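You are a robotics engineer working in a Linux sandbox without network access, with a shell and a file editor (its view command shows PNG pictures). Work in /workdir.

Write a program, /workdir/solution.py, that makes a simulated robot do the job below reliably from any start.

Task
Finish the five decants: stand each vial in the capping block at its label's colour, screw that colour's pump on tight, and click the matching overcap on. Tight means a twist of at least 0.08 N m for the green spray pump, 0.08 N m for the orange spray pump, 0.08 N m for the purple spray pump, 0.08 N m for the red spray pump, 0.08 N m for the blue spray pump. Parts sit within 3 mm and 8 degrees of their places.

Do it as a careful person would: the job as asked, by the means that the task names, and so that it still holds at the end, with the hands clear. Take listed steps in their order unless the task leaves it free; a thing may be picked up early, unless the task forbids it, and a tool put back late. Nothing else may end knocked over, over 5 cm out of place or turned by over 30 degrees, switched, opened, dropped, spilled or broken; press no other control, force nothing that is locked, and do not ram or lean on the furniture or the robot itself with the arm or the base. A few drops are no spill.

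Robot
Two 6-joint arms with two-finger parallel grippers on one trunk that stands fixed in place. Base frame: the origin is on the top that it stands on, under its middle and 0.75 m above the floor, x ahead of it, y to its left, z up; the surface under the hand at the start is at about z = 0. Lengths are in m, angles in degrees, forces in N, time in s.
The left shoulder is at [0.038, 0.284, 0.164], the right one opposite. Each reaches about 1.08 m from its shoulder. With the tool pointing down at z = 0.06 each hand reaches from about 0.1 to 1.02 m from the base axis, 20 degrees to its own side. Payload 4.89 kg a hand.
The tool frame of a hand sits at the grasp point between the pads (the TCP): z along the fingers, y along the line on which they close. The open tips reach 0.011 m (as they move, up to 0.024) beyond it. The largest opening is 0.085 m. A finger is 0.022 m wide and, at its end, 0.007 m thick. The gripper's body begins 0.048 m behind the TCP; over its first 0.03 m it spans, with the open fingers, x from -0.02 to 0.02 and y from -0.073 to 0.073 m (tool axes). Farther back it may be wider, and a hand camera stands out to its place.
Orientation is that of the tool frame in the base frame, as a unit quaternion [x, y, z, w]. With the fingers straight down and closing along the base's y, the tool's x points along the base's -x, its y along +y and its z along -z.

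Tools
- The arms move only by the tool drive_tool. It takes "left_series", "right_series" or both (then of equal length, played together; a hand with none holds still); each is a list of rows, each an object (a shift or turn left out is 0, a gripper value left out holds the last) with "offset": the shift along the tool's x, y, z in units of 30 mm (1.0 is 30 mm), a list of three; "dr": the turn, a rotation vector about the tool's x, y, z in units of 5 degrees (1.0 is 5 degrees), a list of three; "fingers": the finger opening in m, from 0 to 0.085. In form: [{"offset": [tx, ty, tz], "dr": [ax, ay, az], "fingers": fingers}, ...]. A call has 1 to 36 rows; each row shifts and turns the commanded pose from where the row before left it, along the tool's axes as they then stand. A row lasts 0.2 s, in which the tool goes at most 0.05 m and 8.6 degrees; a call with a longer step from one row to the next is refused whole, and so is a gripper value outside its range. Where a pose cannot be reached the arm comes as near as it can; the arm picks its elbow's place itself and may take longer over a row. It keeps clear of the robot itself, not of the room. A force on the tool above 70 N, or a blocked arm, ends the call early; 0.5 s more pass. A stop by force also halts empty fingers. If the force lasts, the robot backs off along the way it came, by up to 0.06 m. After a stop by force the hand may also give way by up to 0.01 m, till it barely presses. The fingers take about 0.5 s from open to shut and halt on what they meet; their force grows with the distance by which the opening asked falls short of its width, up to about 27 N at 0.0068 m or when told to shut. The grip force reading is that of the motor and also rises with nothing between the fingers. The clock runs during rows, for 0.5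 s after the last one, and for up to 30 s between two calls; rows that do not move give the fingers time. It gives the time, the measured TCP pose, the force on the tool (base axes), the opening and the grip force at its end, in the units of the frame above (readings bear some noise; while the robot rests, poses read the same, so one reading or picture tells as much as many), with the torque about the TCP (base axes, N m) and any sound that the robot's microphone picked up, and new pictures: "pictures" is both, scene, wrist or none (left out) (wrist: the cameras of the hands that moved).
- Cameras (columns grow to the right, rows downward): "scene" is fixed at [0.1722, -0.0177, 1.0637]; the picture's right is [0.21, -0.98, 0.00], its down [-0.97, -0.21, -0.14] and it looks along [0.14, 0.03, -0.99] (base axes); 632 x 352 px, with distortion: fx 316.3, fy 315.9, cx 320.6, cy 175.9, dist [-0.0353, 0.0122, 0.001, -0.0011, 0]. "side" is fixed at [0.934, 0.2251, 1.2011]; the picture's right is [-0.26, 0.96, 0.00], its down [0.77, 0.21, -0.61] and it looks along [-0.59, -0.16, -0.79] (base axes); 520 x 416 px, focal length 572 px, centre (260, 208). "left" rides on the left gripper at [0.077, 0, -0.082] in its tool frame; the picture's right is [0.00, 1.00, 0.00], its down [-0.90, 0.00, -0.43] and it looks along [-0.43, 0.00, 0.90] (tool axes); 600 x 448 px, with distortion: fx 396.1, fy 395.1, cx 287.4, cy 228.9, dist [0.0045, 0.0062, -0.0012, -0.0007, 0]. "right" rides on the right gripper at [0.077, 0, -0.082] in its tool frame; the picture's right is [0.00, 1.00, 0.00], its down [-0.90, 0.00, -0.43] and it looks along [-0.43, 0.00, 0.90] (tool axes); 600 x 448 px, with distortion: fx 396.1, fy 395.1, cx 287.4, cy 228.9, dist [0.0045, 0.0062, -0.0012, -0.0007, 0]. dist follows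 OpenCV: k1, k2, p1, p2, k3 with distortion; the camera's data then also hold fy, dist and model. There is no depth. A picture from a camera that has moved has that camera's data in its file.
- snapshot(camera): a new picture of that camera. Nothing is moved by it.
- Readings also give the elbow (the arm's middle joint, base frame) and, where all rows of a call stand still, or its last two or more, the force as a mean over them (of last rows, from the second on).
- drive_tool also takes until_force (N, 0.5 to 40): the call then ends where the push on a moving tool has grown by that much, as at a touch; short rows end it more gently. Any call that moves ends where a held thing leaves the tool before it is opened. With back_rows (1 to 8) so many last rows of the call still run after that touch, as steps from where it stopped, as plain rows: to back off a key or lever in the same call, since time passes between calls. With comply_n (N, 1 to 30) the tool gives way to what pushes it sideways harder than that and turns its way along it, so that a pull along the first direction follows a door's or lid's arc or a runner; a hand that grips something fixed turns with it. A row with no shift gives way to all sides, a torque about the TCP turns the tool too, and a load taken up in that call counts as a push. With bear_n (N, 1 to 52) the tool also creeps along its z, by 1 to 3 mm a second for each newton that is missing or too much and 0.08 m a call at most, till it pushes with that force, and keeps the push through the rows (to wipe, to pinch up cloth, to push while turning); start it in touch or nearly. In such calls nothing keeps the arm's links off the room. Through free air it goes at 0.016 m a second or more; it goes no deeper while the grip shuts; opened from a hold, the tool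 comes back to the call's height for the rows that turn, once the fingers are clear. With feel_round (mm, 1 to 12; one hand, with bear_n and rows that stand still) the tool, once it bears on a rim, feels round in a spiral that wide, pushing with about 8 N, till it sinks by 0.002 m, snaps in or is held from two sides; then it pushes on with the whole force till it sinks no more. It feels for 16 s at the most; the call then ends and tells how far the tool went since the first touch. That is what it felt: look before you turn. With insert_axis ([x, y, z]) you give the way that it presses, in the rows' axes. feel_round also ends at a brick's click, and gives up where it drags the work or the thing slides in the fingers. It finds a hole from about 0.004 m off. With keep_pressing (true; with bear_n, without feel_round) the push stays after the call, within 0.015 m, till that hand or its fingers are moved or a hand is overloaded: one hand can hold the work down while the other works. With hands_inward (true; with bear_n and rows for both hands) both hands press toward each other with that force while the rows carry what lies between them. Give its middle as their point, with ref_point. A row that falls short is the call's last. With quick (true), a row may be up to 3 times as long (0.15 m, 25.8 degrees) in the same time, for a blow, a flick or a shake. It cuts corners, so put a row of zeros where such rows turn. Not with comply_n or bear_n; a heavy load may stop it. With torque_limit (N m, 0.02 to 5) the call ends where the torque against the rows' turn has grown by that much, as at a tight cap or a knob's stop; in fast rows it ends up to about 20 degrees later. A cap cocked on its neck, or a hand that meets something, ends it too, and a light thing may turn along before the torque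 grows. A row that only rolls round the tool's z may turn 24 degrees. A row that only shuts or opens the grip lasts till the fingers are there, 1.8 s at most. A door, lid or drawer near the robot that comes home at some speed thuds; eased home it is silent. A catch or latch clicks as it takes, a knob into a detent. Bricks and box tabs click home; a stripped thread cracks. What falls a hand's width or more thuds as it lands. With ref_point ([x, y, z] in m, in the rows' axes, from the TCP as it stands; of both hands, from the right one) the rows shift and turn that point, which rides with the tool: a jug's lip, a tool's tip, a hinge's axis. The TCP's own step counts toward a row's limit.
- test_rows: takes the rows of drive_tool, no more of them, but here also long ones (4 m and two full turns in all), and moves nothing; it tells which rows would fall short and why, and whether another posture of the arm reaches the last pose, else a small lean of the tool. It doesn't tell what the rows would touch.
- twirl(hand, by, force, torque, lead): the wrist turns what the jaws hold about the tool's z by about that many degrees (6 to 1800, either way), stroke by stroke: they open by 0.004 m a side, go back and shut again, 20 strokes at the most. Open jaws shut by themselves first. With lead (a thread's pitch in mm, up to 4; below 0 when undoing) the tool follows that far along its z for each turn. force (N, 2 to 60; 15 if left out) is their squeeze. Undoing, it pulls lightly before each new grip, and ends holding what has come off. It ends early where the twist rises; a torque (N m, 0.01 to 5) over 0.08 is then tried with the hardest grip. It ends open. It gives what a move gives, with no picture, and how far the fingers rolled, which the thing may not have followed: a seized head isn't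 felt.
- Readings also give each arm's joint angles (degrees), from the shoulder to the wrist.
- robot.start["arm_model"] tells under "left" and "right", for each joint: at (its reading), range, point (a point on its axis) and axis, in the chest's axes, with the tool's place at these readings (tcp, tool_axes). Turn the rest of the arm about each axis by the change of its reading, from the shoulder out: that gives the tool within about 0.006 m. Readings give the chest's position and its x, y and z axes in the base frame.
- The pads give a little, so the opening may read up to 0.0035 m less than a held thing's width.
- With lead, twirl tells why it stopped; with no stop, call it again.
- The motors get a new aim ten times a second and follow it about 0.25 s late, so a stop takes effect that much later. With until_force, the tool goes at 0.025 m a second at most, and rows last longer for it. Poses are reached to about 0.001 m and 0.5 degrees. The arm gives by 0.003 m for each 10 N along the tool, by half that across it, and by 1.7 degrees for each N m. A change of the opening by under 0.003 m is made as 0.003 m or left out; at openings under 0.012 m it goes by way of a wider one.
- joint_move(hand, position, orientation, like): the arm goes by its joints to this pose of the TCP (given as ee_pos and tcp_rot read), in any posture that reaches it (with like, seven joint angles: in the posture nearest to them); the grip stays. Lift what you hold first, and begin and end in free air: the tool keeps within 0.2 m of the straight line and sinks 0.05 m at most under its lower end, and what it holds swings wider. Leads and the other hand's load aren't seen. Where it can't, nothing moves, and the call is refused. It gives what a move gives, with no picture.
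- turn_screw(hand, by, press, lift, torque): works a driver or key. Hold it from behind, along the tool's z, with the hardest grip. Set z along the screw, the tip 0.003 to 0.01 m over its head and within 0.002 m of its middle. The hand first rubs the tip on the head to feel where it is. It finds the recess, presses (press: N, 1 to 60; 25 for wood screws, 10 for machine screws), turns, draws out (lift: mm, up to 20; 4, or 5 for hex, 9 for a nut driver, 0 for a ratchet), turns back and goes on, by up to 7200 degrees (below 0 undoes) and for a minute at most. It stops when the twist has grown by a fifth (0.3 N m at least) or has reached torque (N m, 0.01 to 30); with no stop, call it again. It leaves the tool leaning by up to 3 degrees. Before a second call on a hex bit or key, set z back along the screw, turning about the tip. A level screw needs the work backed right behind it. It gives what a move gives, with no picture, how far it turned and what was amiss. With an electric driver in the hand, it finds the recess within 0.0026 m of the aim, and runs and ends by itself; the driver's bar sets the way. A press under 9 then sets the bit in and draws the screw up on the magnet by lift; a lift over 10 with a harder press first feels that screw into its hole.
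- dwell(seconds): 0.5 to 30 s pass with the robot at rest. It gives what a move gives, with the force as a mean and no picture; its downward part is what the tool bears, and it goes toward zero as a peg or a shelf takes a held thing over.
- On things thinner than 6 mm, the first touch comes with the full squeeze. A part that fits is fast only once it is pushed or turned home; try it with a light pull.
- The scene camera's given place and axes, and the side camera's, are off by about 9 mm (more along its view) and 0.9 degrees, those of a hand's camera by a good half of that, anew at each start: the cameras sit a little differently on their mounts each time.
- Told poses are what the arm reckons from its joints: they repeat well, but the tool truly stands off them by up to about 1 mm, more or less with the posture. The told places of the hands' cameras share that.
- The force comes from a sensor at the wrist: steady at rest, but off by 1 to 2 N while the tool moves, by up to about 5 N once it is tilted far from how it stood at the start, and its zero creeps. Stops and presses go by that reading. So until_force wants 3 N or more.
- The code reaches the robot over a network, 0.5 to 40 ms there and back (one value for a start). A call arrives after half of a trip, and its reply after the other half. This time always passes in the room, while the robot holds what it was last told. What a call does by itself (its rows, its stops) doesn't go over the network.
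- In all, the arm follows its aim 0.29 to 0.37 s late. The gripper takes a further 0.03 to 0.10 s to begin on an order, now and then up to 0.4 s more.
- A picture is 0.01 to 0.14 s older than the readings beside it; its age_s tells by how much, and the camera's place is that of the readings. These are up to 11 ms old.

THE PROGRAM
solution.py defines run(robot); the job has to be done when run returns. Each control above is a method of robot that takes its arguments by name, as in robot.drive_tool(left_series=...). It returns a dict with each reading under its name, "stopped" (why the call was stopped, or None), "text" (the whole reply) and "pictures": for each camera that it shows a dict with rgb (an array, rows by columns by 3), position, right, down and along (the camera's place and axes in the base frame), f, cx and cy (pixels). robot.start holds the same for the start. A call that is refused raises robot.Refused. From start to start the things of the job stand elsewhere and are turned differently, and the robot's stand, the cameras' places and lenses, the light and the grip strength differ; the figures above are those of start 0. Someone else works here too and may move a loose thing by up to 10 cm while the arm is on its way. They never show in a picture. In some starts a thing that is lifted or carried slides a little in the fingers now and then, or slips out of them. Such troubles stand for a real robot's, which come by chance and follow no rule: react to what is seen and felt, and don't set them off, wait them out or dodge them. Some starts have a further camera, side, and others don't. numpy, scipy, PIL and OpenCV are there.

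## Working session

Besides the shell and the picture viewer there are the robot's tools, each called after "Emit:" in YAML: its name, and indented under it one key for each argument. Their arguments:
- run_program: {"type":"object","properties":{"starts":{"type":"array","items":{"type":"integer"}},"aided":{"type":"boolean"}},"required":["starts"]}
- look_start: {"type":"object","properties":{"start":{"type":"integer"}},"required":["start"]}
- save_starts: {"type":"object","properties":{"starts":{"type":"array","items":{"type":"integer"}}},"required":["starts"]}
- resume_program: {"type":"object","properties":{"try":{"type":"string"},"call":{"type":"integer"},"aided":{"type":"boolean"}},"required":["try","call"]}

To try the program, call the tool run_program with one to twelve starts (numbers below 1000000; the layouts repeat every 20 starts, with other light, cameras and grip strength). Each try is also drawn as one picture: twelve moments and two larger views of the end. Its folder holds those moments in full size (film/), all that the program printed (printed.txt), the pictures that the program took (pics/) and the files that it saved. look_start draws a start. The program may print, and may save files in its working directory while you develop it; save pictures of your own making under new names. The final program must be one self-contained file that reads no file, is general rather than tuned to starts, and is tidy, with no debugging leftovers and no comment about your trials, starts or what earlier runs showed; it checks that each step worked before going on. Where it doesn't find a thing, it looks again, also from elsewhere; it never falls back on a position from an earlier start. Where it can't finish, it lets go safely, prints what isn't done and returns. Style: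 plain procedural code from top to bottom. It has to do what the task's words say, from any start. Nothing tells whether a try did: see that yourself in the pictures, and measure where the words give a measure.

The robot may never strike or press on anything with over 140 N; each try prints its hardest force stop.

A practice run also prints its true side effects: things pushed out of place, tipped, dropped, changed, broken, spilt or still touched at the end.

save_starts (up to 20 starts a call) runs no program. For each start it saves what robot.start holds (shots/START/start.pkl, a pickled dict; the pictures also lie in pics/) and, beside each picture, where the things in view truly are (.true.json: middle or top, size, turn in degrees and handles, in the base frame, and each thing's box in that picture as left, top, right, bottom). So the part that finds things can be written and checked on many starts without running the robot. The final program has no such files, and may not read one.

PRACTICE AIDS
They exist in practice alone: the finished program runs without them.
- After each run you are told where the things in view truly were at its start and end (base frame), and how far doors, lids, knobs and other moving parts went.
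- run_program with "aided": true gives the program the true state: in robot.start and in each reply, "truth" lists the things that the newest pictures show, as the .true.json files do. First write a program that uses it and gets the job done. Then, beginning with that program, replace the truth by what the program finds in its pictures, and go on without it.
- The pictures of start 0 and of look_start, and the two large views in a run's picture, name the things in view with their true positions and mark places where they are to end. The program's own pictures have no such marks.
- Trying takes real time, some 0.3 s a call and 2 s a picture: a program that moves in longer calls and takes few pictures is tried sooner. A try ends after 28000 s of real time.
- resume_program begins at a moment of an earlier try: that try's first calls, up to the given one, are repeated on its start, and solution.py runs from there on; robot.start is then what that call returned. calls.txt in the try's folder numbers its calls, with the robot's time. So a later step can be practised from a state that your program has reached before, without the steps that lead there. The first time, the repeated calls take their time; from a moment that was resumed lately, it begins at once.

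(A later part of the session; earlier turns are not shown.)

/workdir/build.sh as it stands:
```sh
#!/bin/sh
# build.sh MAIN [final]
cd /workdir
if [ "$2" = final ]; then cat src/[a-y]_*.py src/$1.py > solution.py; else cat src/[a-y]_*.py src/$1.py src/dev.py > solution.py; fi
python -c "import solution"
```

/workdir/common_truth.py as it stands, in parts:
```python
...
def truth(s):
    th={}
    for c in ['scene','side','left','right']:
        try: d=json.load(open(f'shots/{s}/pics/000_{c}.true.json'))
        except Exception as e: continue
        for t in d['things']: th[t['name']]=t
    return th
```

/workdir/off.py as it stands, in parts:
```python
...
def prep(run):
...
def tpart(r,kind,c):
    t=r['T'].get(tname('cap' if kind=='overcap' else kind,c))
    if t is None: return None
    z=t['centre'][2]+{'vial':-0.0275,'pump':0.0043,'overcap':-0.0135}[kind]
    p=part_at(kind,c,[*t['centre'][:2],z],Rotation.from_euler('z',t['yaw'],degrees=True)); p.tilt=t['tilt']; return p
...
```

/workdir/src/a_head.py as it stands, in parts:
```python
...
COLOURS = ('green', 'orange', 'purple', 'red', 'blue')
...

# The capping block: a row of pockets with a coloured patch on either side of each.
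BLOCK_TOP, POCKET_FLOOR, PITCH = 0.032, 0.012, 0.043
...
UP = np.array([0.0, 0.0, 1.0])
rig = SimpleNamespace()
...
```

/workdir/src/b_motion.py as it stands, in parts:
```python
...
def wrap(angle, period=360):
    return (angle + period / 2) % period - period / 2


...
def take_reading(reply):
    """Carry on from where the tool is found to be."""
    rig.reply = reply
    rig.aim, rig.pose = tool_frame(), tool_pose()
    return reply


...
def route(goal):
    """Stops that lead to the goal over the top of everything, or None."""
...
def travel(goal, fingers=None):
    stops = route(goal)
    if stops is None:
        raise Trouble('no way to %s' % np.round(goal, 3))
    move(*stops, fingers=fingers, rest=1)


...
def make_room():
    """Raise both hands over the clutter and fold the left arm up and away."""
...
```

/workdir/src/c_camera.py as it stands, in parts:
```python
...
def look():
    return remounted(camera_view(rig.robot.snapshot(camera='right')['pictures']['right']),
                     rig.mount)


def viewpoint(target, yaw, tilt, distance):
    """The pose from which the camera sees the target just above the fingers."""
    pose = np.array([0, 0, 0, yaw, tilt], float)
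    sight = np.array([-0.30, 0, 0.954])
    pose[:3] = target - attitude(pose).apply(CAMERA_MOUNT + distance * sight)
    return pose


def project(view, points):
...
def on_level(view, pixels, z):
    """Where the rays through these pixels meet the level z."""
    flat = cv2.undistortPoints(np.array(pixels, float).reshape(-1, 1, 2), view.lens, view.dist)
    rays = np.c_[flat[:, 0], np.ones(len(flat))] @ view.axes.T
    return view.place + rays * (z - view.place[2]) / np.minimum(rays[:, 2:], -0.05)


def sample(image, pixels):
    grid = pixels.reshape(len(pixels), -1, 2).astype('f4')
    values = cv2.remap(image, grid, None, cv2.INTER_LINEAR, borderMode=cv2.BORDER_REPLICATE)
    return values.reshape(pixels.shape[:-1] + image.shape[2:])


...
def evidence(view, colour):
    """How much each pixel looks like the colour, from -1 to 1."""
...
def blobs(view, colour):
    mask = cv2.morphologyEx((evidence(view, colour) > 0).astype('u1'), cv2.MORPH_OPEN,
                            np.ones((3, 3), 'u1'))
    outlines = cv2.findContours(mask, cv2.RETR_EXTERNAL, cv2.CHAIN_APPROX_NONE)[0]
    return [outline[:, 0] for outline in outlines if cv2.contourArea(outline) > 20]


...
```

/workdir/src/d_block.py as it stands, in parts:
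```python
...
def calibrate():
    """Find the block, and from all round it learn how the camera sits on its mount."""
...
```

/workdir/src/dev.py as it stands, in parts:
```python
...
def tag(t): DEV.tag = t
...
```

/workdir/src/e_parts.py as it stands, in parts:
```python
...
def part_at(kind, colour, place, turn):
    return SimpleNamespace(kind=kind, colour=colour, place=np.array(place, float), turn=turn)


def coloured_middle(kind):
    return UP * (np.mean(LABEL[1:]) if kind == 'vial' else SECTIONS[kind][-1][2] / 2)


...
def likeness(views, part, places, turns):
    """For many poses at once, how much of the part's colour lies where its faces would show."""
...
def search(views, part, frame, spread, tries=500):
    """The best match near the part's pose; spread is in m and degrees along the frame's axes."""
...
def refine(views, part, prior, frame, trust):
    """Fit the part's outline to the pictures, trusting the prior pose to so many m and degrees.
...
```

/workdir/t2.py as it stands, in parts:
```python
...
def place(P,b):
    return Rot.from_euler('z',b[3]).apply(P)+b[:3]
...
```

```bash
cd /workdir && cat src/z_aided.py src/z_exp.py; cat common_truth.py; cat t10.py; nproc
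```

```text
def true_thing(colour, kind):
    name = {'vial': dict(zip(COLOURS, ('citrus', 'amber', 'violet', 'cedar', 'marine')))[colour] + ' decant vial',
            'pump': colour + ' spray pump', 'cap': colour + ' overcap'}[kind]
    return DEV.truth[name]


def first_reachable(spots, yaws, tilts):
    for tilt in tilts:
        for yaw in yaws:
            poses = [np.array([*spot, yaw, tilt]) for spot in spots]
            stops = route(poses[0])
            if stops and reachable(stops + poses[1:]):
                return poses
    raise Trouble('out of reach')


def quarter_turns(yaw, near):
    return sorted((near + wrap(yaw - near, 90) + 90 * k for k in range(-2, 3)), key=lambda a: abs(a - near))


def over_pocket(colour, z, yaws, tilts):
    for _ in range(3):
        spot = pocket(colour)
        hover, low = first_reachable([[*spot[:2], TRAVEL_Z], [*spot[:2], z]], yaws(), tilts)
        travel(hover)
        tag('over ' + colour)
        block = block_in(look())
        note('block', None if block is None else np.round((block - rig.block) * [1e3, 1e3, 1e3, 1], 2))
        if block is None:
            block = spot_again()
        rig.block = block
        if np.linalg.norm(pocket(colour) - spot) < 0.004:
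            break
    return np.array([*pocket(colour)[:2], TRAVEL_Z, hover[3], hover[4]])


def spot_again():
    travel(viewpoint(np.array([0.22, 0.1, BLOCK_TOP]), 180, 10, 0.36))
    return block_in(look())


def fetch(colour, kind, z_rel, opening, yaws, tilt):
    for _ in range(3):
        t = true_thing(colour, kind)
        if t['tilt'] > 10:
            raise Trouble('%s %s is down' % (colour, kind))
        spot = np.array([*t['centre'][:2], t['foot_top_z'][0] + z_rel])
        hover, low = first_reachable([[*spot[:2], 0.13], spot], yaws(t), [tilt])
        pose = viewpoint(np.array(t['centre']), hover[3], tilt, 0.19)
        if route(pose):
            travel(pose, fingers=opening)
            tag('view %s %s' % (kind, colour)); look()
        travel(raised(hover, spot[2] + 0.04), fingers=opening)
        tag('hover %s %s' % (kind, colour)); look()
        if np.linalg.norm(np.array(true_thing(colour, kind)['centre']) - t['centre']) < 0.002:
            break
    if lower(spot[2], 8, 0.005):
        raise Trouble('touched')
    width = set_fingers(0.0)
    tag('held %s %s' % (kind, colour)); look()
    move(raised(rig.pose, TRAVEL_Z), rest=1)
    tag('lifted %s %s' % (kind, colour)); look()
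    if rig.reply['right_grip_width'] < 0.005:
        raise Trouble('slipped')


def do_vial(colour):
    fetch(colour, 'vial', 0.056, 0.036, lambda t: quarter_turns(t['yaw'], 270), -15)
    hover = over_pocket(colour, 0.068, lambda: quarter_turns(rig.block[3], 270), [-15])
    if rig.reply['right_grip_width'] < 0.005:
        raise Trouble('slipped')
    move(raised(hover, 0.1), rest=1)
    tag('near vial ' + colour); look()
    lower(0.06, 5, 0.004)
    set_fingers(0.036)
    move(raised(rig.pose, 0.14), rest=1)
    tag('after vial ' + colour); look()


def do_pump(colour):
    fetch(colour, 'pump', 0.0585, 0.028, lambda t: (180, 225, 135, 270), 0)
    hover = over_pocket(colour, 0.085, lambda: (260, 300, 340, 380), [0])
    if rig.reply['right_grip_width'] < 0.005:
        raise Trouble('slipped')
    move(raised(hover, 0.131), rest=1)
    tag('near pump ' + colour); look()
    lower(0.082, 3, 0.004)
    if rig.reply['right_ee_pos'][2] > 0.091:
        tag('stuck pump ' + colour); look()
        drive([], rest=2, bear_n=6, feel_round=3)
        tag('felt pump ' + colour); look()
        if rig.reply['right_ee_pos'][2] > 0.091:
            lower(0.082, 3, 0.004)
        if rig.reply['right_ee_pos'][2] > 0.091:
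            raise Trouble('pump stuck')
    turned = rig.pose + [0, 0, 0, -110, 0]
    if not reachable([turned]):
        turned = rig.pose + [0, 0, 0, -50, 0]
    drive(way(rig.pose, [turned]), bear_n=4)
    take_reading(rig.robot.twirl(hand='right', by=400, force=15, torque=0.1, lead=1.5))
    move(raised(rig.pose, 0.15), rest=1)
    tag('after pump ' + colour); look()


def do_cap(colour):
    fetch(colour, 'cap', 0.034, 0.030, lambda t: (180, 225, 135, 270), 0)
    hover = over_pocket(colour, 0.09, lambda: (200, 260, 300, 340, 380), [0])
    if rig.reply['right_grip_width'] < 0.005:
        raise Trouble('slipped')
    move(raised(hover, 0.126), rest=1)
    tag('near cap ' + colour); look()
    lower(0.092, 4, 0.003)
    set_fingers(0.028)
    move(raised(hover, 0.125), rest=1)
    tag('loose cap ' + colour); look()
    set_fingers(0.0)
    lower(0.105, 3, 0.003)
    lower(0.095, 25, 0.001)
    move(raised(hover, 0.15), rest=1, fingers=0.03)
    tag('after cap ' + colour); look()


def run(robot):
    rig.robot = robot
    take_reading(robot.start)
    try:
        make_room()
        calibrate()
        note('mount', np.round(rig.mount[:3] * 1e3, 2), np.round(np.degrees(rig.mount[3:]), 2), np.round(rig.block, 4), rig.order)
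        for target, yaw, tilt, distance in (([0.26, 0.33, 0.03], 270, -10, 0.3), ([0.26, 0.33, 0.03], 330, -10, 0.3), ([0.26, 0.33, 0.03], 210, -10, 0.3),
                                            ([0.26, -0.13, 0.03], 180, 0, 0.33), ([0.26, -0.13, 0.03], 120, 0, 0.3)):
            pose = viewpoint(np.array(target), yaw, tilt, distance)
            if route(pose):
                travel(pose); tag('survey'); look()
        for do in (do_vial, do_pump, do_cap):
            for colour in COLOURS:
                try:
                    do(colour)
                except Trouble as trouble:
                    print(do.__name__, colour, trouble); note('TROUBLE', do.__name__, colour, trouble)
                    if 'slipped' not in str(trouble) and 'down' not in str(trouble):
                        raise
                    travel(viewpoint(np.array([*rig.pose[:2], 0.0]), 200, 0, 0.3), fingers=0.085); tag('lost'); look()
        travel(viewpoint(rig.block[:3], 200, 0, 0.3)); look()
    except Trouble as trouble:
        print('gave up:', trouble)
def run(robot):
    rig.robot = robot; take_reading(robot.start); rig.mount = np.zeros(6); rig.cast = np.zeros(2)
    axis = attitude(rig.pose).inv().apply(-UP).tolist()
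    look()
    drive([], rest=2, bear_n=4, feel_round=2, insert_axis=axis); look()
    lower(0.06, 5); look()
    set_fingers(0.036); move(raised(rig.pose, 0.13)); look()
    out = []
    for d in ([1, 0, 0], [0, 1, 0]):
        base = np.array(rig.reply['right_ee_pos']); tot = np.zeros(3); line = []
        for s in (1, 1, 1, 1, -1, -1, -1, -1, -1, -1, 1, 1, 1):
            tot += np.array(d) * s * 0.0004
            drive([rig.pose + np.r_[np.array(d) * s * 0.0004, 0, 0]])
            line.append('%.1f:%s' % (tot @ d * 1e3, np.round((np.array(rig.reply['right_ee_pos']) - base)[:2] * 1e3, 1).tolist()))
        note(' '.join(line).replace(', ', ','))
import json,pickle
def truth(s):
    th={}
    for c in ['scene','side','left','right']:
        try: d=json.load(open(f'shots/{s}/pics/000_{c}.true.json'))
        except Exception as e: continue
        for t in d['things']: th[t['name']]=t
    return th
from off import *
kind=sys.argv[1]; K=KIND[kind]; ims=[]
for run in sys.argv[2:]:
    R=prep(run); A=[]
    for c in COLOURS:
        i=[k for k,r in enumerate(R) if r['tag']==f'held {kind} {c}']
        if not i: continue
        line=[]
        for r in R[i[0]:i[0]+4]:
            v=view(r); t=tpart(r,K,c)
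            if t is None or r['reply']['right_grip_width']<0.005: continue
            yaw=tool_pose()[3]; F=Rotation.from_euler('z',yaw,degrees=True)
            pr=part_at(K,c,v.tcp-UP*{'vial':0.056,'pump':0.0262,'overcap':0.034}[K],F)
            p=search([v],pr,F,np.array([.002,.001,.018,.5,3,.5]))
            q=refine([v],p,pr,F,np.array([.005,.002,.01,1,5,2]))
            e=F.inv().apply(q.place-v.tcp)*1e3; te=F.inv().apply(t.place-v.tcp)*1e3; a=F.inv().apply(q.turn.apply(UP))
            line.append(f"{e[0]:5.1f}{e[1]:5.1f}{e[2]:6.1f} t{np.degrees(a[0]):4.1f} s{q.support:.1f}"); A.append([*(e-te),np.degrees(a[0])])
            if r is R[i[0]+3] or r is R[i[0]+1]: ims.append(overlay(v,q,2,60))
        print(run,c[:3],' |'.join(line),'truth',te.round(1))
    if A: print('   mean',np.median(A,0),'sd',np.std(A,0))
sheet(ims,8)
2
```

View /workdir/start0/pics/000_side.png

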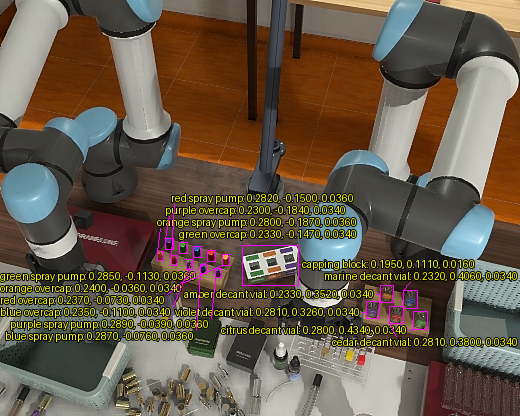

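```bash
cd /workdir && python off.py 4 0.7 - 13.3:survey 13.5:survey 12:survey; cat > t11.py <<'E'
from common_truth import truth
import numpy as np
for s in range(20):
    T=truth(s)
    if s==0: print(list(T)); print(T['citrus decant vial'], T['green spray pump'],T['green overcap'])
    def rng(k):
        P=np.array([t['centre'] for n,t in T.items() if k in n]); 
        return f"{len(P)} x{P[:,0].min():.2f}-{P[:,0].max():.2f} y{P[:,1].min():.2f}-{P[:,1].max():.2f} z{P[:,2].mean():.3f}" if len(P) else '-'
    b=T.get('capping block')
    print(s,'V',rng('vial'),'P',rng('pump'),'C',rng('overcap'),'B',b and (np.round(b['centre'][:2],2),b['yaw']))
E
python t11.py
```

```text
['capping block', 'citrus decant vial', 'amber decant vial', 'violet decant vial', 'cedar decant vial', 'marine decant vial', 'green spray pump', 'green overcap', 'orange spray pump', 'orange overcap', 'purple spray pump', 'purple overcap', 'red spray pump', 'red overcap', 'blue spray pump', 'blue overcap']
{'name': 'citrus decant vial', 'centre': [0.28, 0.434, 0.034], 'size': [0.021, 0.021, 0.055], 'yaw': -89.0, 'tilt': 0, 'foot_top_z': [0.006, 0.061]} {'name': 'green spray pump', 'centre': [0.285, -0.113, 0.036], 'size': [0.013, 0.013, 0.056], 'yaw': -94.0, 'tilt': 0, 'foot_top_z': [0.008, 0.065]} {'name': 'green overcap', 'centre': [0.233, -0.147, 0.034], 'size': [0.016, 0.016, 0.027], 'yaw': -94.0, 'tilt': 0, 'foot_top_z': [0.02, 0.047]}
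0 V 5 x0.23-0.28 y0.33-0.43 z0.034 P 5 x0.28-0.29 y-0.19--0.04 z0.036 C 5 x0.23-0.24 y-0.18--0.04 z0.034 B (array([0.2 , 0.11]), 119.0)
1 V 5 x0.27-0.32 y0.26-0.37 z0.034 P 5 x0.26-0.26 y-0.23--0.09 z0.036 C 5 x0.21-0.21 y-0.23--0.09 z0.034 B (array([0.19, 0.03]), -28.0)
2 V 5 x0.18-0.25 y0.26-0.36 z0.034 P 5 x0.30-0.31 y-0.23--0.09 z0.036 C 5 x0.25-0.26 y-0.24--0.09 z0.034 B (array([0.24, 0.09]), -102.0)
3 V 5 x0.20-0.33 y0.26-0.36 z0.033 P 5 x0.26-0.30 y-0.21--0.07 z0.036 C 5 x0.21-0.25 y-0.22--0.08 z0.034 B (array([0.23, 0.09]), -97.0)
4 V 5 x0.20-0.31 y0.23-0.39 z0.033 P 5 x0.26-0.26 y-0.23--0.09 z0.036 C 5 x0.21-0.21 y-0.23--0.08 z0.034 B (array([0.2 , 0.04]), -148.0)
5 V 5 x0.23-0.31 y0.27-0.37 z0.034 P 5 x0.24-0.26 y-0.22--0.07 z0.036 C 5 x0.19-0.21 y-0.23--0.08 z0.034 B (array([0.22, 0.06]), 157.0)
6 V 5 x0.22-0.28 y0.29-0.39 z0.034 P 5 x0.28-0.28 y-0.18--0.04 z0.036 C 5 x0.23-0.23 y-0.18--0.04 z0.034 B (array([0.2 , 0.12]), 66.0)
7 V 5 x0.26-0.33 y0.27-0.37 z0.034 P 5 x0.27-0.30 y-0.23--0.08 z0.036 C 5 x0.22-0.25 y-0.22--0.07 z0.034 B (array([0.21, 0.04]), 22.0)
8 V 5 x0.24-0.32 y0.33-0.43 z0.034 P 5 x0.25-0.27 y-0.11-0.04 z0.036 C 5 x0.20-0.22 y-0.10-0.04 z0.034 B (array([0.2 , 0.16]), -160.0)
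9 V 5 x0.25-0.30 y0.23-0.34 z0.034 P 5 x0.27-0.28 y-0.23--0.08 z0.036 C 5 x0.22-0.23 y-0.23--0.09 z0.034 B (array([0.25, 0.06]), 121.0)
10 V 5 x0.18-0.25 y0.21-0.31 z0.034 P 5 x0.26-0.26 y-0.29--0.14 z0.036 C 5 x0.21-0.21 y-0.29--0.14 z0.034 B (array([0.25, 0.02]), -127.0)
11 V 5 x0.20-0.27 y0.26-0.37 z0.034 P 5 x0.24-0.27 y-0.22--0.07 z0.036 C 5 x0.19-0.22 y-0.23--0.08 z0.034 B (array([0.2 , 0.08]), 108.0)
12 V 5 x0.20-0.25 y0.28-0.38 z0.034 P 5 x0.23-0.29 y-0.21--0.07 z0.036 C 5 x0.18-0.25 y-0.23--0.10 z0.034 B (array([0.22, 0.1 ]), 32.0)
13 V 5 x0.25-0.32 y0.31-0.41 z0.034 P 5 x0.25-0.26 y-0.18--0.03 z0.036 C 5 x0.20-0.21 y-0.18--0.03 z0.034 B (array([0.22, 0.14]), -73.0)
14 V 5 x0.23-0.29 y0.36-0.46 z0.034 P 5 x0.29-0.30 y-0.11-0.03 z0.036 C 5 x0.24-0.25 y-0.12-0.03 z0.034 B (array([0.18, 0.18]), -67.0)
15 V 5 x0.21-0.27 y0.26-0.37 z0.034 P 5 x0.28-0.28 y-0.23--0.09 z0.036 C 5 x0.23-0.23 y-0.23--0.09 z0.034 B (array([0.21, 0.07]), -80.0)
16 V 5 x0.26-0.32 y0.26-0.37 z0.034 P 5 x0.32-0.33 y-0.24--0.09 z0.036 C 5 x0.27-0.28 y-0.24--0.09 z0.034 B (array([0.24, 0.08]), -125.0)
17 V 5 x0.20-0.32 y0.25-0.35 z0.033 P 5 x0.24-0.24 y-0.23--0.08 z0.036 C 5 x0.19-0.19 y-0.23--0.08 z0.034 B (array([0.21, 0.07]), -73.0)
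18 V 5 x0.19-0.26 y0.21-0.31 z0.034 P 5 x0.26-0.28 y-0.21--0.07 z0.036 C 5 x0.21-0.23 y-0.22--0.07 z0.034 B (array([0.24, 0.08]), 9.0)
19 V 5 x0.19-0.28 y0.16-0.25 z0.034 P 5 x0.30-0.33 y-0.18--0.04 z0.036 C 5 x0.25-0.28 y-0.19--0.05 z0.034 B (array([0.22, 0.04]), -180.0)
```

View /workdir/v/a.png

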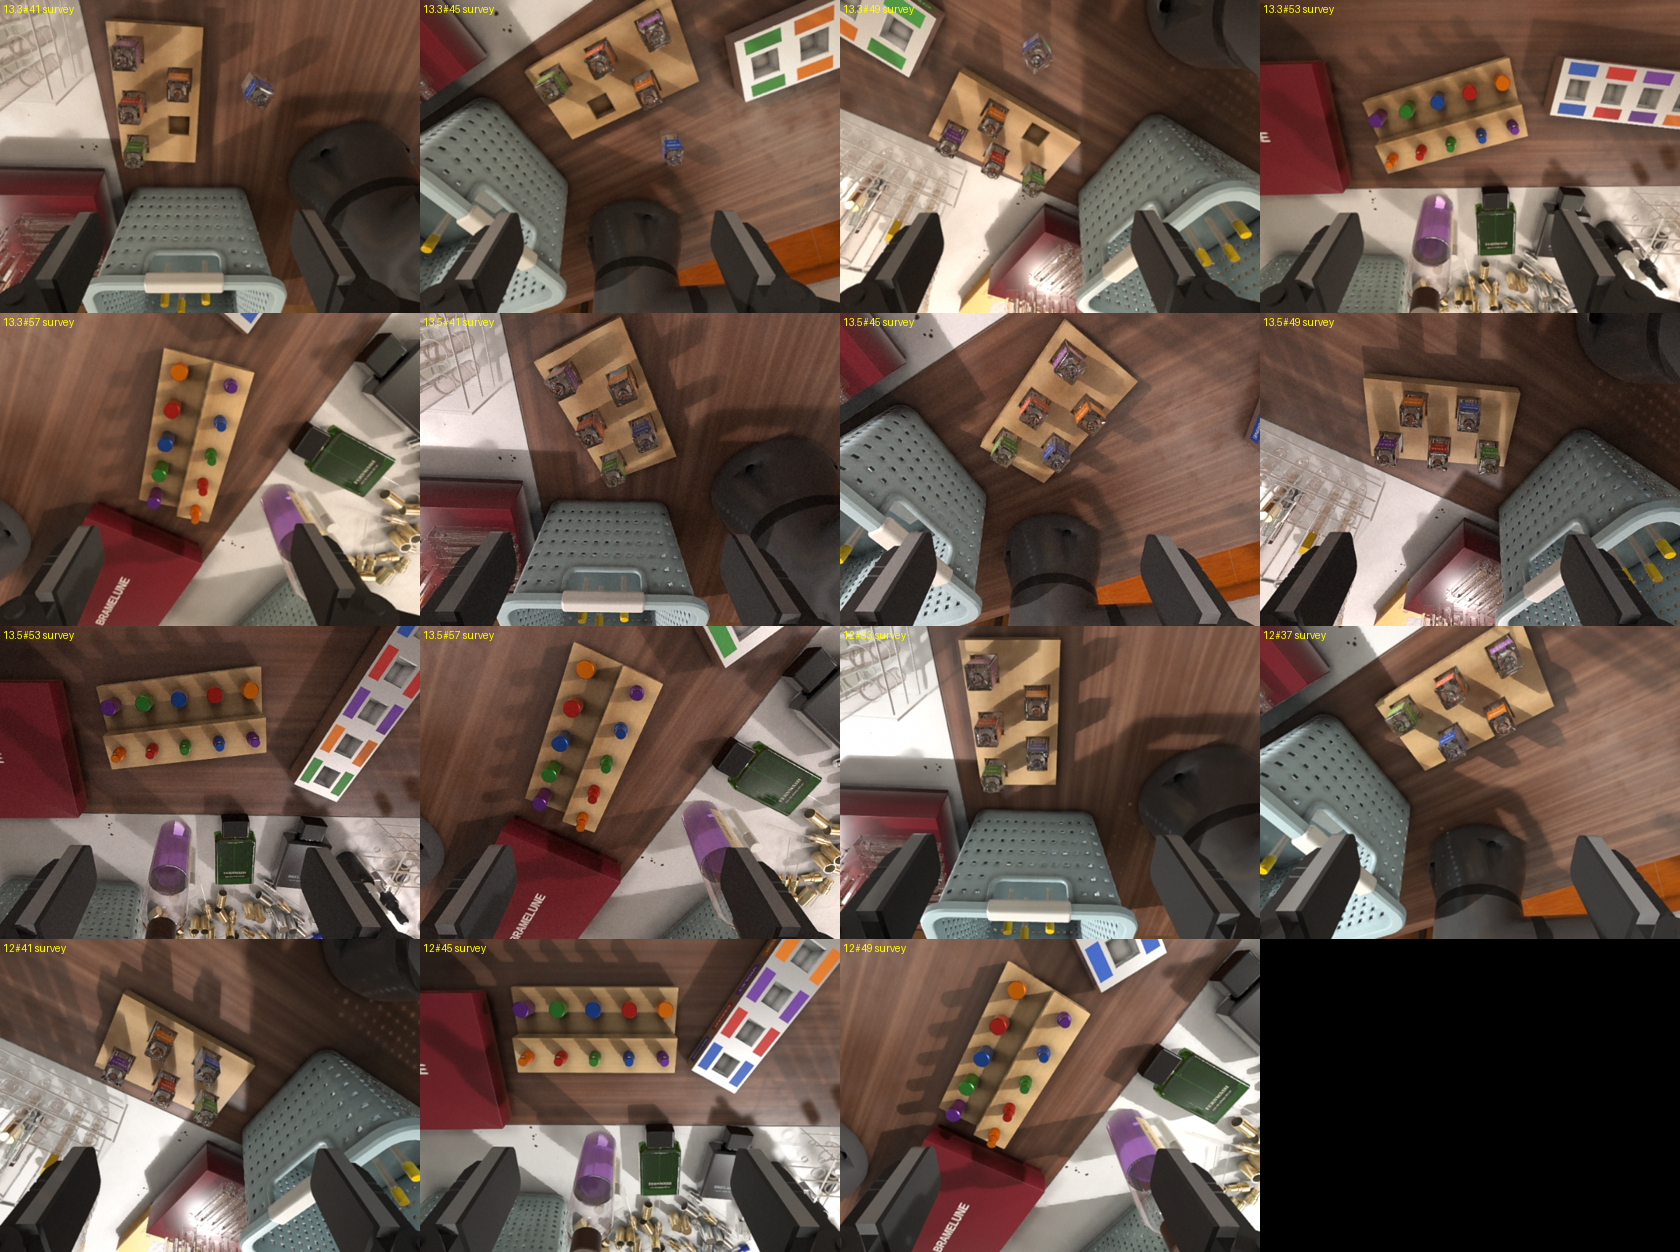

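```bash
cd /workdir && cat > src/f_find.py <<'E'


def upright(yaw):
    return Rotation.from_euler('z', yaw, degrees=True)


def lean(part):
    return np.degrees(np.arccos(np.clip(part.turn.apply(UP)[2], -1, 1)))


def middle_of(part):
    return part.place + part.turn.apply(coloured_middle(part.kind))


def in_block(point):
    """Whether the point lies in the body of the block."""
    local = upright(-rig.block[3]).apply(point - rig.block[:3])
    return abs(local[0]) < 0.115 and abs(local[1]) < 0.037 and local[2] < 0.008


def sightings(views, colour):
    """Points on which the views agree that something small there has the colour."""
    spots = []
    for view in views:
        for outline in blobs(view, colour):
            rim = on_level(view, outline, 0.04)
            if not 0.005 < np.ptp(rim, axis=0).max() < 0.05:
                continue
            ray = np.concatenate([on_level(view, outline.mean(0), z) for z in np.arange(0.004, 0.08, 0.002)])
            votes = sum(sample(cv2.GaussianBlur(evidence(other, colour), (0, 0), 4), project(other, ray))
                        for other in views if other is not view)
            spots.append((votes.max(), ray[votes.argmax()]))
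    kept = []
    for _, spot in sorted(spots, key=lambda s: -s[0]):
        if not in_block(spot) and all(np.linalg.norm(spot - other) > 0.012 for other in kept):
            kept.append(spot)
    return kept[:6]


def standing_near(views, kind, colour, spot):
    """The best fit of the part standing upright near the spot, on the level where it would rest."""
    level = upright(0)
    guess = part_at(kind, colour, spot - coloured_middle(kind), level)
    found = search(views, guess, level, np.array([0.014, 0.014, 0.014, 0, 0, 45 * (kind == 'vial')]))
    found = refine(views, found, found, level, np.array([0.003, 0.003, 0.003, 0.3, 0.3, 10]))
    found.free = found.place[2]
    rest = min(REST_LEVELS[kind], key=lambda z: abs(z - found.place[2]))
    prior = part_at(kind, colour, [*found.place[:2], rest], found.turn)
    out = refine(views, prior, prior, level, np.array([0.003, 0.003, 0.0001, 0.2, 0.2, 10]))
    out.free = found.place[2]; out.fs = found.support
    return out
E
sed -i "s/^# The capping block: a row/REST_LEVELS = {'vial': (0.0, 0.006, 0.012), 'pump': (0.040,), 'overcap': (0.020,)}\n\n&/" src/a_head.py
./build.sh z_exp; cat > t12.py <<'E'
from off import *
import time
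for run in sys.argv[1:]:
    R=prep(run); Rs=[r for r in R if r['tag']=='survey']; V=[view(r) for r in Rs]
    for kind,vs,rs in (('vial',V[:3],Rs[:3]),('pump',V[3:],Rs[3:]),('overcap',V[3:],Rs[3:])):
        for c in COLOURS:
            t0=time.time(); t=[tpart(r,kind,c) for r in rs]; t=[x for x in t if x][0]
            out=[]
            for s in sightings(vs,c):
                p=standing_near(vs,kind,c,s); L=likeness(vs,p,p.place[None],Rotation.concatenate([p.turn]))[0]
                e=(p.place-t.place)*1e3
                out.append((p.support,L,f"[s{p.support:.2f} L{L:.2f} dz{(p.free-p.place[2])*1e3:.1f}"+(f" e{e.round(1)} y{wrap((p.turn*t.turn.inv()).as_rotvec(degrees=True)[2],90)*(kind=='vial'):.0f}]" if np.linalg.norm(e)<15 else ' X]')))
            out.sort(reverse=True)
            print(run,kind[:4],c[:3],len(out),' '.join(o[2] for o in out[:3]).replace('  ',' '),f"{time.time()-t0:.1f}s")
E
python t12.py 12 13.2 13.3 13.5 13.6
```

```text
12 vial gre 6 [s0.82 L0.42 dz1.2 e[-1.7 -0.7 -0.3] y-0] [s0.39 L-0.23 dz14.3 X] [s0.36 L0.07 dz-1.9 e[ 1.  4.1 -6.5] y21] 2.8s
12 vial ora 3 [s0.52 L-0.26 dz1.5 e[-4.2 1.3 -6.4] y1] [s0.26 L-0.34 dz-7.0 X] [s0.05 L-0.66 dz39.7 X] 1.1s
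12 vial pur 1 [s0.68 L-0.68 dz-9.7 e[10.8 1.1 -6.5] y-1] 0.3s
12 vial red 6 [s0.93 L-0.18 dz0.2 e[-2.  0.2 -0.5] y1] [s0.64 L-0.35 dz1.5 e[ 1.8 2.5 -6.5] y6] [s0.36 L-0.33 dz-30.0 X] 2.4s
12 vial blu 1 [s0.31 L-0.15 dz-6.6 e[-4.6 7.5 -6.5] y-43] 0.5s
12 pump gre 2 [s0.95 L0.88 dz-0.9 e[-1.7 -0.1 -0.3] y-0] [s0.18 L0.28 dz-32.5 X] 1.0s
12 pump ora 3 [s0.91 L0.82 dz-0.1 e[-1.3 -0.2 -0.3] y0] [s0.52 L0.98 dz-1.2 X] [s0.24 L0.01 dz-0.3 X] 1.3s
12 pump pur 5 [s0.96 L0.66 dz-0.6 e[-2.1 -0.2 -0.3] y-0] [s0.27 L0.20 dz1.4 X] [s0.26 L0.55 dz-20.2 X] 2.2s
12 pump red 6 [s0.99 L0.78 dz-0.7 e[-1.5 -0. -0.3] y-0] [s0.41 L0.91 dz-9.0 X] [s0.19 L-0.11 dz28.6 X] 2.5s
12 pump blu 3 [s0.97 L0.64 dz-1.1 e[-1.8 -0.2 -0.3] y-0] [s0.47 L0.76 dz-15.6 X] [s0.32 L-0.24 dz24.5 X] 1.1s
12 over gre 2 [s0.82 L0.86 dz1.2 e[-1.1 -0.5 -0.5] y0] [s0.26 L0.17 dz5.9 X] 0.7s
12 over ora 3 [s0.90 L0.81 dz-0.6 e[-1.7 -0.5 -0.5] y0] [s0.26 L0.05 dz11.5 X] [s0.08 L-0.02 dz18.5 X] 1.0s
12 over pur 5 [s0.88 L0.63 dz1.7 e[-0.8 -0.6 -0.5] y0] [s0.29 L0.22 dz5.2 X] [s0.25 L0.14 dz6.2 X] 1.7s
12 over red 6 [s0.83 L0.73 dz1.2 e[-1.5 -0.5 -0.5] y-0] [s0.27 L0.09 dz7.3 X] [s0.20 L0.03 dz-21.2 X] 1.9s
12 over blu 3 [s0.78 L0.66 dz0.7 e[-1.2 -0.7 -0.5] y-0] [s0.41 L-0.37 dz45.4 X] [s0.25 L0.07 dz3.4 X] 1.0s
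13.2 vial gre 6 [s0.82 L0.59 dz0.1 e[-0.1 0.2 -0.5] y0] [s0.82 L0.59 dz0.1 e[-0.1 0.2 -0.5] y0] [s0.36 L0.41 dz-0.2 e[-0.9 4.3 -6.5] y-13] 2.1s
13.2 vial ora 4 [s0.88 L0.00 dz-0.0 e[ 0.4 0.1 -0.5] y0] [s0.15 L-0.66 dz42.5 X] [s0.07 L-0.67 dz39.6 X] 1.4s
13.2 vial pur 2 [s0.62 L0.48 dz0.0 e[ 0.2 -0.3 -0.5] y-1] [s0.59 L0.41 dz-0.7 e[-0.2 -1.6 -0.5] y6] 0.7s
13.2 vial red 6 [s0.54 L0.01 dz1.2 e[-1.9 2.5 -6.5] y-7] [s0.44 L-0.33 dz-22.8 X] [s0.44 L-0.33 dz-33.4 X] 2.3s
13.2 vial blu 3 [s0.82 L0.62 dz-2.9 e[ 0.1 -0.5 -0.5] y-1] [s0.80 L0.62 dz-0.2 e[ 0.1 -0.6 -0.5] y-1] [s0.80 L0.62 dz-0.2 e[ 0.1 -0.6 -0.5] y-1] 1.1s
13.2 pump gre 2 [s0.91 L0.91 dz-1.8 e[ 0.3 -0.3 -0.4] y0] [s0.25 L0.47 dz-24.2 X] 0.8s
13.2 pump ora 3 [s0.86 L0.83 dz-2.1 e[ 0.3 -0.3 -0.4] y0] [s0.39 L0.88 dz-6.5 X] [s0.25 L-0.22 dz29.5 X] 1.3s
13.2 pump pur 2 [s0.95 L0.66 dz-1.7 e[ 0.6 0.4 -0.3] y-0] [s0.25 L0.46 dz-9.7 X] 0.9s
13.2 pump red 6 [s0.93 L0.84 dz-1.9 e[ 0.3 -0.2 -0.4] y0] [s0.35 L0.77 dz-11.7 X] [s0.16 L0.47 dz-3.3 X] 2.6s
13.2 pump blu 3 [s0.95 L0.66 dz-1.7 e[ 0.5 -0.4 -0.3] y-0] [s0.39 L0.60 dz-14.7 X] [s0.35 L0.75 dz-13.0 X] 1.3s
13.2 over gre 2 [s0.95 L0.90 dz-1.1 e[-0.1 -0.1 -0.5] y-0] [s0.19 L0.10 dz11.0 X] 0.8s
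13.2 over ora 3 [s0.98 L0.77 dz-1.9 e[-0.2 0.5 -0.5] y0] [s0.32 L0.12 dz8.2 X] [s0.26 L-0.50 dz56.0 X] 1.1s
13.2 over pur 2 [s0.96 L0.66 dz-0.7 e[-0.2 -0.1 -0.5] y-0] [s0.22 L0.02 dz16.4 X] 0.8s
13.2 over red 6 [s0.94 L0.69 dz-2.1 e[-0.1 -0.4 -0.5] y-0] [s0.31 L-0.02 dz10.9 X] [s0.23 L0.32 dz12.8 X] 2.3s
13.2 over blu 3 [s0.91 L0.51 dz-1.3 e[-0.1 -0.4 -0.5] y-0] [s0.46 L0.50 dz9.8 X] [s0.22 L-0.06 dz12.1 X] 1.2s
13.3 vial gre 6 [s0.71 L0.61 dz1.4 e[-0.2 -0.7 -0.4] y-0] [s0.36 L0.26 dz-1.3 e[ 2.8 4.1 -6.5] y20] [s0.30 L-0.47 dz23.8 X] 2.8s
13.3 vial ora 3 [s0.58 L-0.22 dz-2.5 e[-2.5 2.1 -6.4] y1] [s0.15 L-0.66 dz43.5 X] [s0.02 L-0.67 dz40.2 X] 1.4s
13.3 vial pur 2 [s0.61 L0.51 dz0.6 e[ 0.1 0. -0.5] y2] [s0.61 L-0.59 dz-14.6 e[13.3 -2.1 -6.5] y-1] 0.8s
13.3 vial red 6 [s0.66 L-0.19 dz-2.8 e[ 3.7 2.5 -6.5] y6] [s0.47 L-0.32 dz-33.2 X] [s0.32 L-0.53 dz20.3 X] 2.7s
13.3 vial blu 2 [s0.89 L0.47 dz1.8 e[-0.2 0.7 -0.5] y-0] [s0.89 L0.47 dz1.8 e[-0.2 0.7 -0.5] y-0] 0.8s
13.3 pump gre 2 [s0.96 L0.86 dz-0.8 e[-0.7 -0.6 -0.3] y-0] [s0.33 L0.55 dz-21.1 X] 0.9s
13.3 pump ora 3 [s0.90 L0.84 dz0.0 e[-0.2 0.1 -0.3] y-0] [s0.40 L0.98 dz-9.0 X] [s0.35 L-0.19 dz25.7 X] 1.5s
13.3 pump pur 3 [s0.97 L0.67 dz0.2 e[ 0. -0.6 -0.3] y-0] [s0.54 L0.45 dz2.7 X] [s0.33 L0.53 dz-19.5 X] 1.6s
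13.3 pump red 6 [s0.99 L0.75 dz-0.4 e[-0.6 -0.1 -0.3] y0] [s0.51 L0.94 dz-8.2 X] [s0.20 L0.04 dz-62.5 X] 2.6s
13.3 pump blu 4 [s0.99 L0.61 dz-0.3 e[ 0.2 -0.1 -0.3] y0] [s0.47 L0.61 dz-11.6 X] [s0.39 L0.74 dz-12.3 X] 1.4s
13.3 over gre 2 [s0.95 L0.85 dz1.1 e[-0.1 0.1 -0.5] y-0] [s0.20 L0.08 dz10.7 X] 0.6s
13.3 over ora 3 [s0.90 L0.81 dz0.1 e[ 0.4 -0.5 -0.5] y-0] [s0.32 L0.12 dz9.5 X] [s0.30 L-0.50 dz53.3 X] 0.9s
13.3 over pur 3 [s0.92 L0.54 dz1.3 e[ 0.3 -0.7 -0.5] y-0] [s0.31 L0.10 dz4.9 X] [s0.28 L0.06 dz20.2 X] 0.8s
13.3 over red 6 [s0.94 L0.68 dz0.8 e[ 0.5 0.1 -0.5] y0] [s0.44 L0.11 dz-14.0 X] [s0.29 L0.00 dz-39.0 X] 1.8s
13.3 over blu 4 [s0.92 L0.53 dz0.3 e[-0.2 -0.6 -0.5] y0] [s0.66 L0.41 dz10.5 X] [s0.62 L0.42 dz10.3 X] 1.0s
13.5 vial gre 6 [s0.88 L0.63 dz0.7 e[ 0.3 0.3 -0.5] y0] [s0.86 L0.64 dz-2.8 e[ 0.2 0.4 -0.5] y1] [s0.21 L-0.55 dz21.5 X] 1.5s
13.5 vial ora 2 [s0.31 L-0.96 dz-27.2 X] [s0.20 L-0.66 dz46.2 X] 0.5s
13.5 vial pur 2 [s0.70 L0.21 dz-0.9 e[-0.7 0.8 -0.5] y2] [s0.62 L0.22 dz1.4 e[-0.8 0.6 -0.5] y1] 0.5s
13.5 vial red 6 [s0.78 L0.11 dz0.9 e[-0.8 0.3 -0.5] y-0] [s0.46 L-0.50 dz46.2 X] [s0.40 L-0.27 dz-29.9 X] 1.4s
13.5 vial blu 3 [s0.72 L0.42 dz-2.1 e[-0.5 0.1 -0.4] y1] [s0.72 L0.41 dz1.3 e[-0.4 -0. -0.3] y-0] [s0.19 L-0.11 dz16.7 X] 0.8s
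13.5 pump gre 3 [s0.95 L0.90 dz-1.4 e[-0.  0.6 -0.3] y-0] [s0.27 L0.63 dz-21.2 X] [s0.24 L-0.04 dz12.6 X] 0.7s
13.5 pump ora 3 [s0.93 L0.85 dz-1.0 e[-0.1 0.4 -0.3] y-0] [s0.45 L0.96 dz-3.7 X] [s0.35 L-0.27 dz31.7 X] 0.8s
13.5 pump pur 3 [s0.97 L0.72 dz-0.9 e[ 0.3 -0.1 -0.3] y-0] [s0.32 L0.48 dz-23.0 X] [s0.00 L-0.03 dz-60.2 X] 0.8s
13.5 pump red 6 [s0.98 L0.82 dz-1.0 e[-0.  0.1 -0.3] y-0] [s0.37 L0.91 dz-8.1 X] [s0.23 L0.43 dz0.3 X] 1.8s
13.5 pump blu 4 [s0.98 L0.67 dz-1.4 e[ 0.2 0.2 -0.3] y-0] [s0.40 L-0.22 dz25.5 X] [s0.31 L0.78 dz-12.9 X] 1.1s
13.5 over gre 3 [s0.90 L0.83 dz0.2 e[-0.1 0.3 -0.5] y0] [s0.25 L-0.13 dz31.4 X] [s0.19 L0.18 dz8.9 X] 0.7s
13.5 over ora 3 [s0.92 L0.83 dz0.2 e[-0.1 -0.2 -0.5] y-0] [s0.25 L-0.18 dz24.0 X] [s0.23 L0.03 dz10.0 X] 0.9s
13.5 over pur 3 [s0.98 L0.52 dz0.2 e[-0.2 0.7 -0.5] y-0] [s0.23 L0.18 dz5.2 X] [s0.00 L-0.31 dz-42.1 X] 0.9s
13.5 over red 6 [s0.84 L0.72 dz0.3 e[-0.1 0.4 -0.5] y0] [s0.20 L-0.05 dz-18.5 X] [s0.20 L0.23 dz16.8 X] 2.2s
13.5 over blu 4 [s0.76 L0.57 dz0.1 e[-0.3 -0.2 -0.5] y-0] [s0.47 L-0.36 dz46.6 X] [s0.32 L0.08 dz6.0 X] 1.4s
13.6 vial gre 5 [s0.80 L0.71 dz0.9 e[0.2 0.5 0.1] y0] [s0.68 L-0.50 dz26.2 X] [s0.63 L-0.36 dz-3.4 X] 2.5s
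13.6 vial ora 3 [s0.29 L-0.99 dz-37.6 X] [s0.14 L-0.66 dz41.2 X] [s0.00 L-0.31 dz-10.0 X] 1.2s
13.6 vial pur 2 [s0.42 L0.23 dz-1.8 e[-1.1 2.6 -6.5] y7] [s0.00 L-0.16 dz12.7 X] 0.8s
13.6 vial red 6 [s0.54 L-0.67 dz42.4 X] [s0.49 L-0.57 dz25.3 X] [s0.33 L-0.47 dz18.9 X] 2.6s
13.6 vial blu 4 [s0.72 L0.47 dz0.8 e[ 0.2 1.3 -0.4] y1] [s0.72 L0.47 dz0.8 e[ 0.2 1.3 -0.4] y1] [s0.72 L0.47 dz0.8 e[ 0.2 1.3 -0.4] y1] 1.9s
13.6 pump gre 3 [s1.00 L0.86 dz0.8 e[ 0.8 0.4 -0.3] y-0] [s0.47 L0.81 dz-14.1 X] [s0.38 L0.33 dz-10.4 X] 1.4s
13.6 pump ora 4 [s0.90 L0.79 dz0.6 e[ 0.4 0.3 -0.3] y-0] [s0.50 L0.22 dz-7.8 X] [s0.34 L0.76 dz-37.2 X] 2.0s
13.6 pump pur 2 [s0.98 L0.63 dz1.6 e[ 0.2 0.6 -0.3] y-0] [s0.36 L0.62 dz-16.7 X] 1.1s
13.6 pump red 6 [s0.96 L0.77 dz0.9 e[ 0.  0.4 -0.3] y-0] [s0.30 L0.81 dz-11.4 X] [s0.15 L-0.14 dz35.4 X] 2.8s
13.6 pump blu 3 [s0.99 L0.63 dz1.2 e[ 0.5 0.5 -0.3] y-0] [s0.34 L0.98 dz-8.6 X] [s0.30 L-0.79 dz35.8 X] 1.6s
13.6 over gre 3 [s0.88 L0.77 dz1.4 e[ 0.5 -0.1 -0.5] y-0] [s0.34 L0.36 dz8.6 X] [s0.26 L0.14 dz8.2 X] 1.4s
13.6 over ora 4 [s0.94 L0.87 dz0.1 e[ 0.3 0.2 -0.5] y-0] [s0.41 L0.15 dz-0.0 X] [s0.22 L-0.01 dz9.7 X] 1.5s
13.6 over pur 2 [s0.88 L0.51 dz1.7 e[ 1. -0.1 -0.5] y-0] [s0.31 L0.02 dz6.3 X] 0.8s
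13.6 over red 6 [s0.81 L0.72 dz2.1 e[ 0.5 -0.1 -0.5] y0] [s0.22 L0.05 dz5.9 X] [s0.10 L0.09 dz32.8 X] 2.1s
13.6 over blu 3 [s0.84 L0.50 dz1.9 e[ 1.  0.1 -0.5] y0] [s0.27 L-0.83 dz64.1 X] [s0.26 L0.03 dz12.3 X] 1.1s
```

```bash
cd /workdir && cat > src/z_exp.py <<'E'


def run(robot):
    rig.robot = robot
    take_reading(robot.start)
    make_room()
    calibrate()
    for tilt, distance, yaws in ((-32, 0.26, (315, 270, 225, 180)), (-20, 0.24, (180, 230, 280, 330))):
        for yaw in yaws:
            pose = viewpoint(np.array([0.26, 0.33, 0.04]), yaw, tilt, distance)
            if route(pose):
                travel(pose); tag('survey %d %d' % (tilt, yaw)); look()
E
./build.sh z_exp
```

```text
(no output)
```

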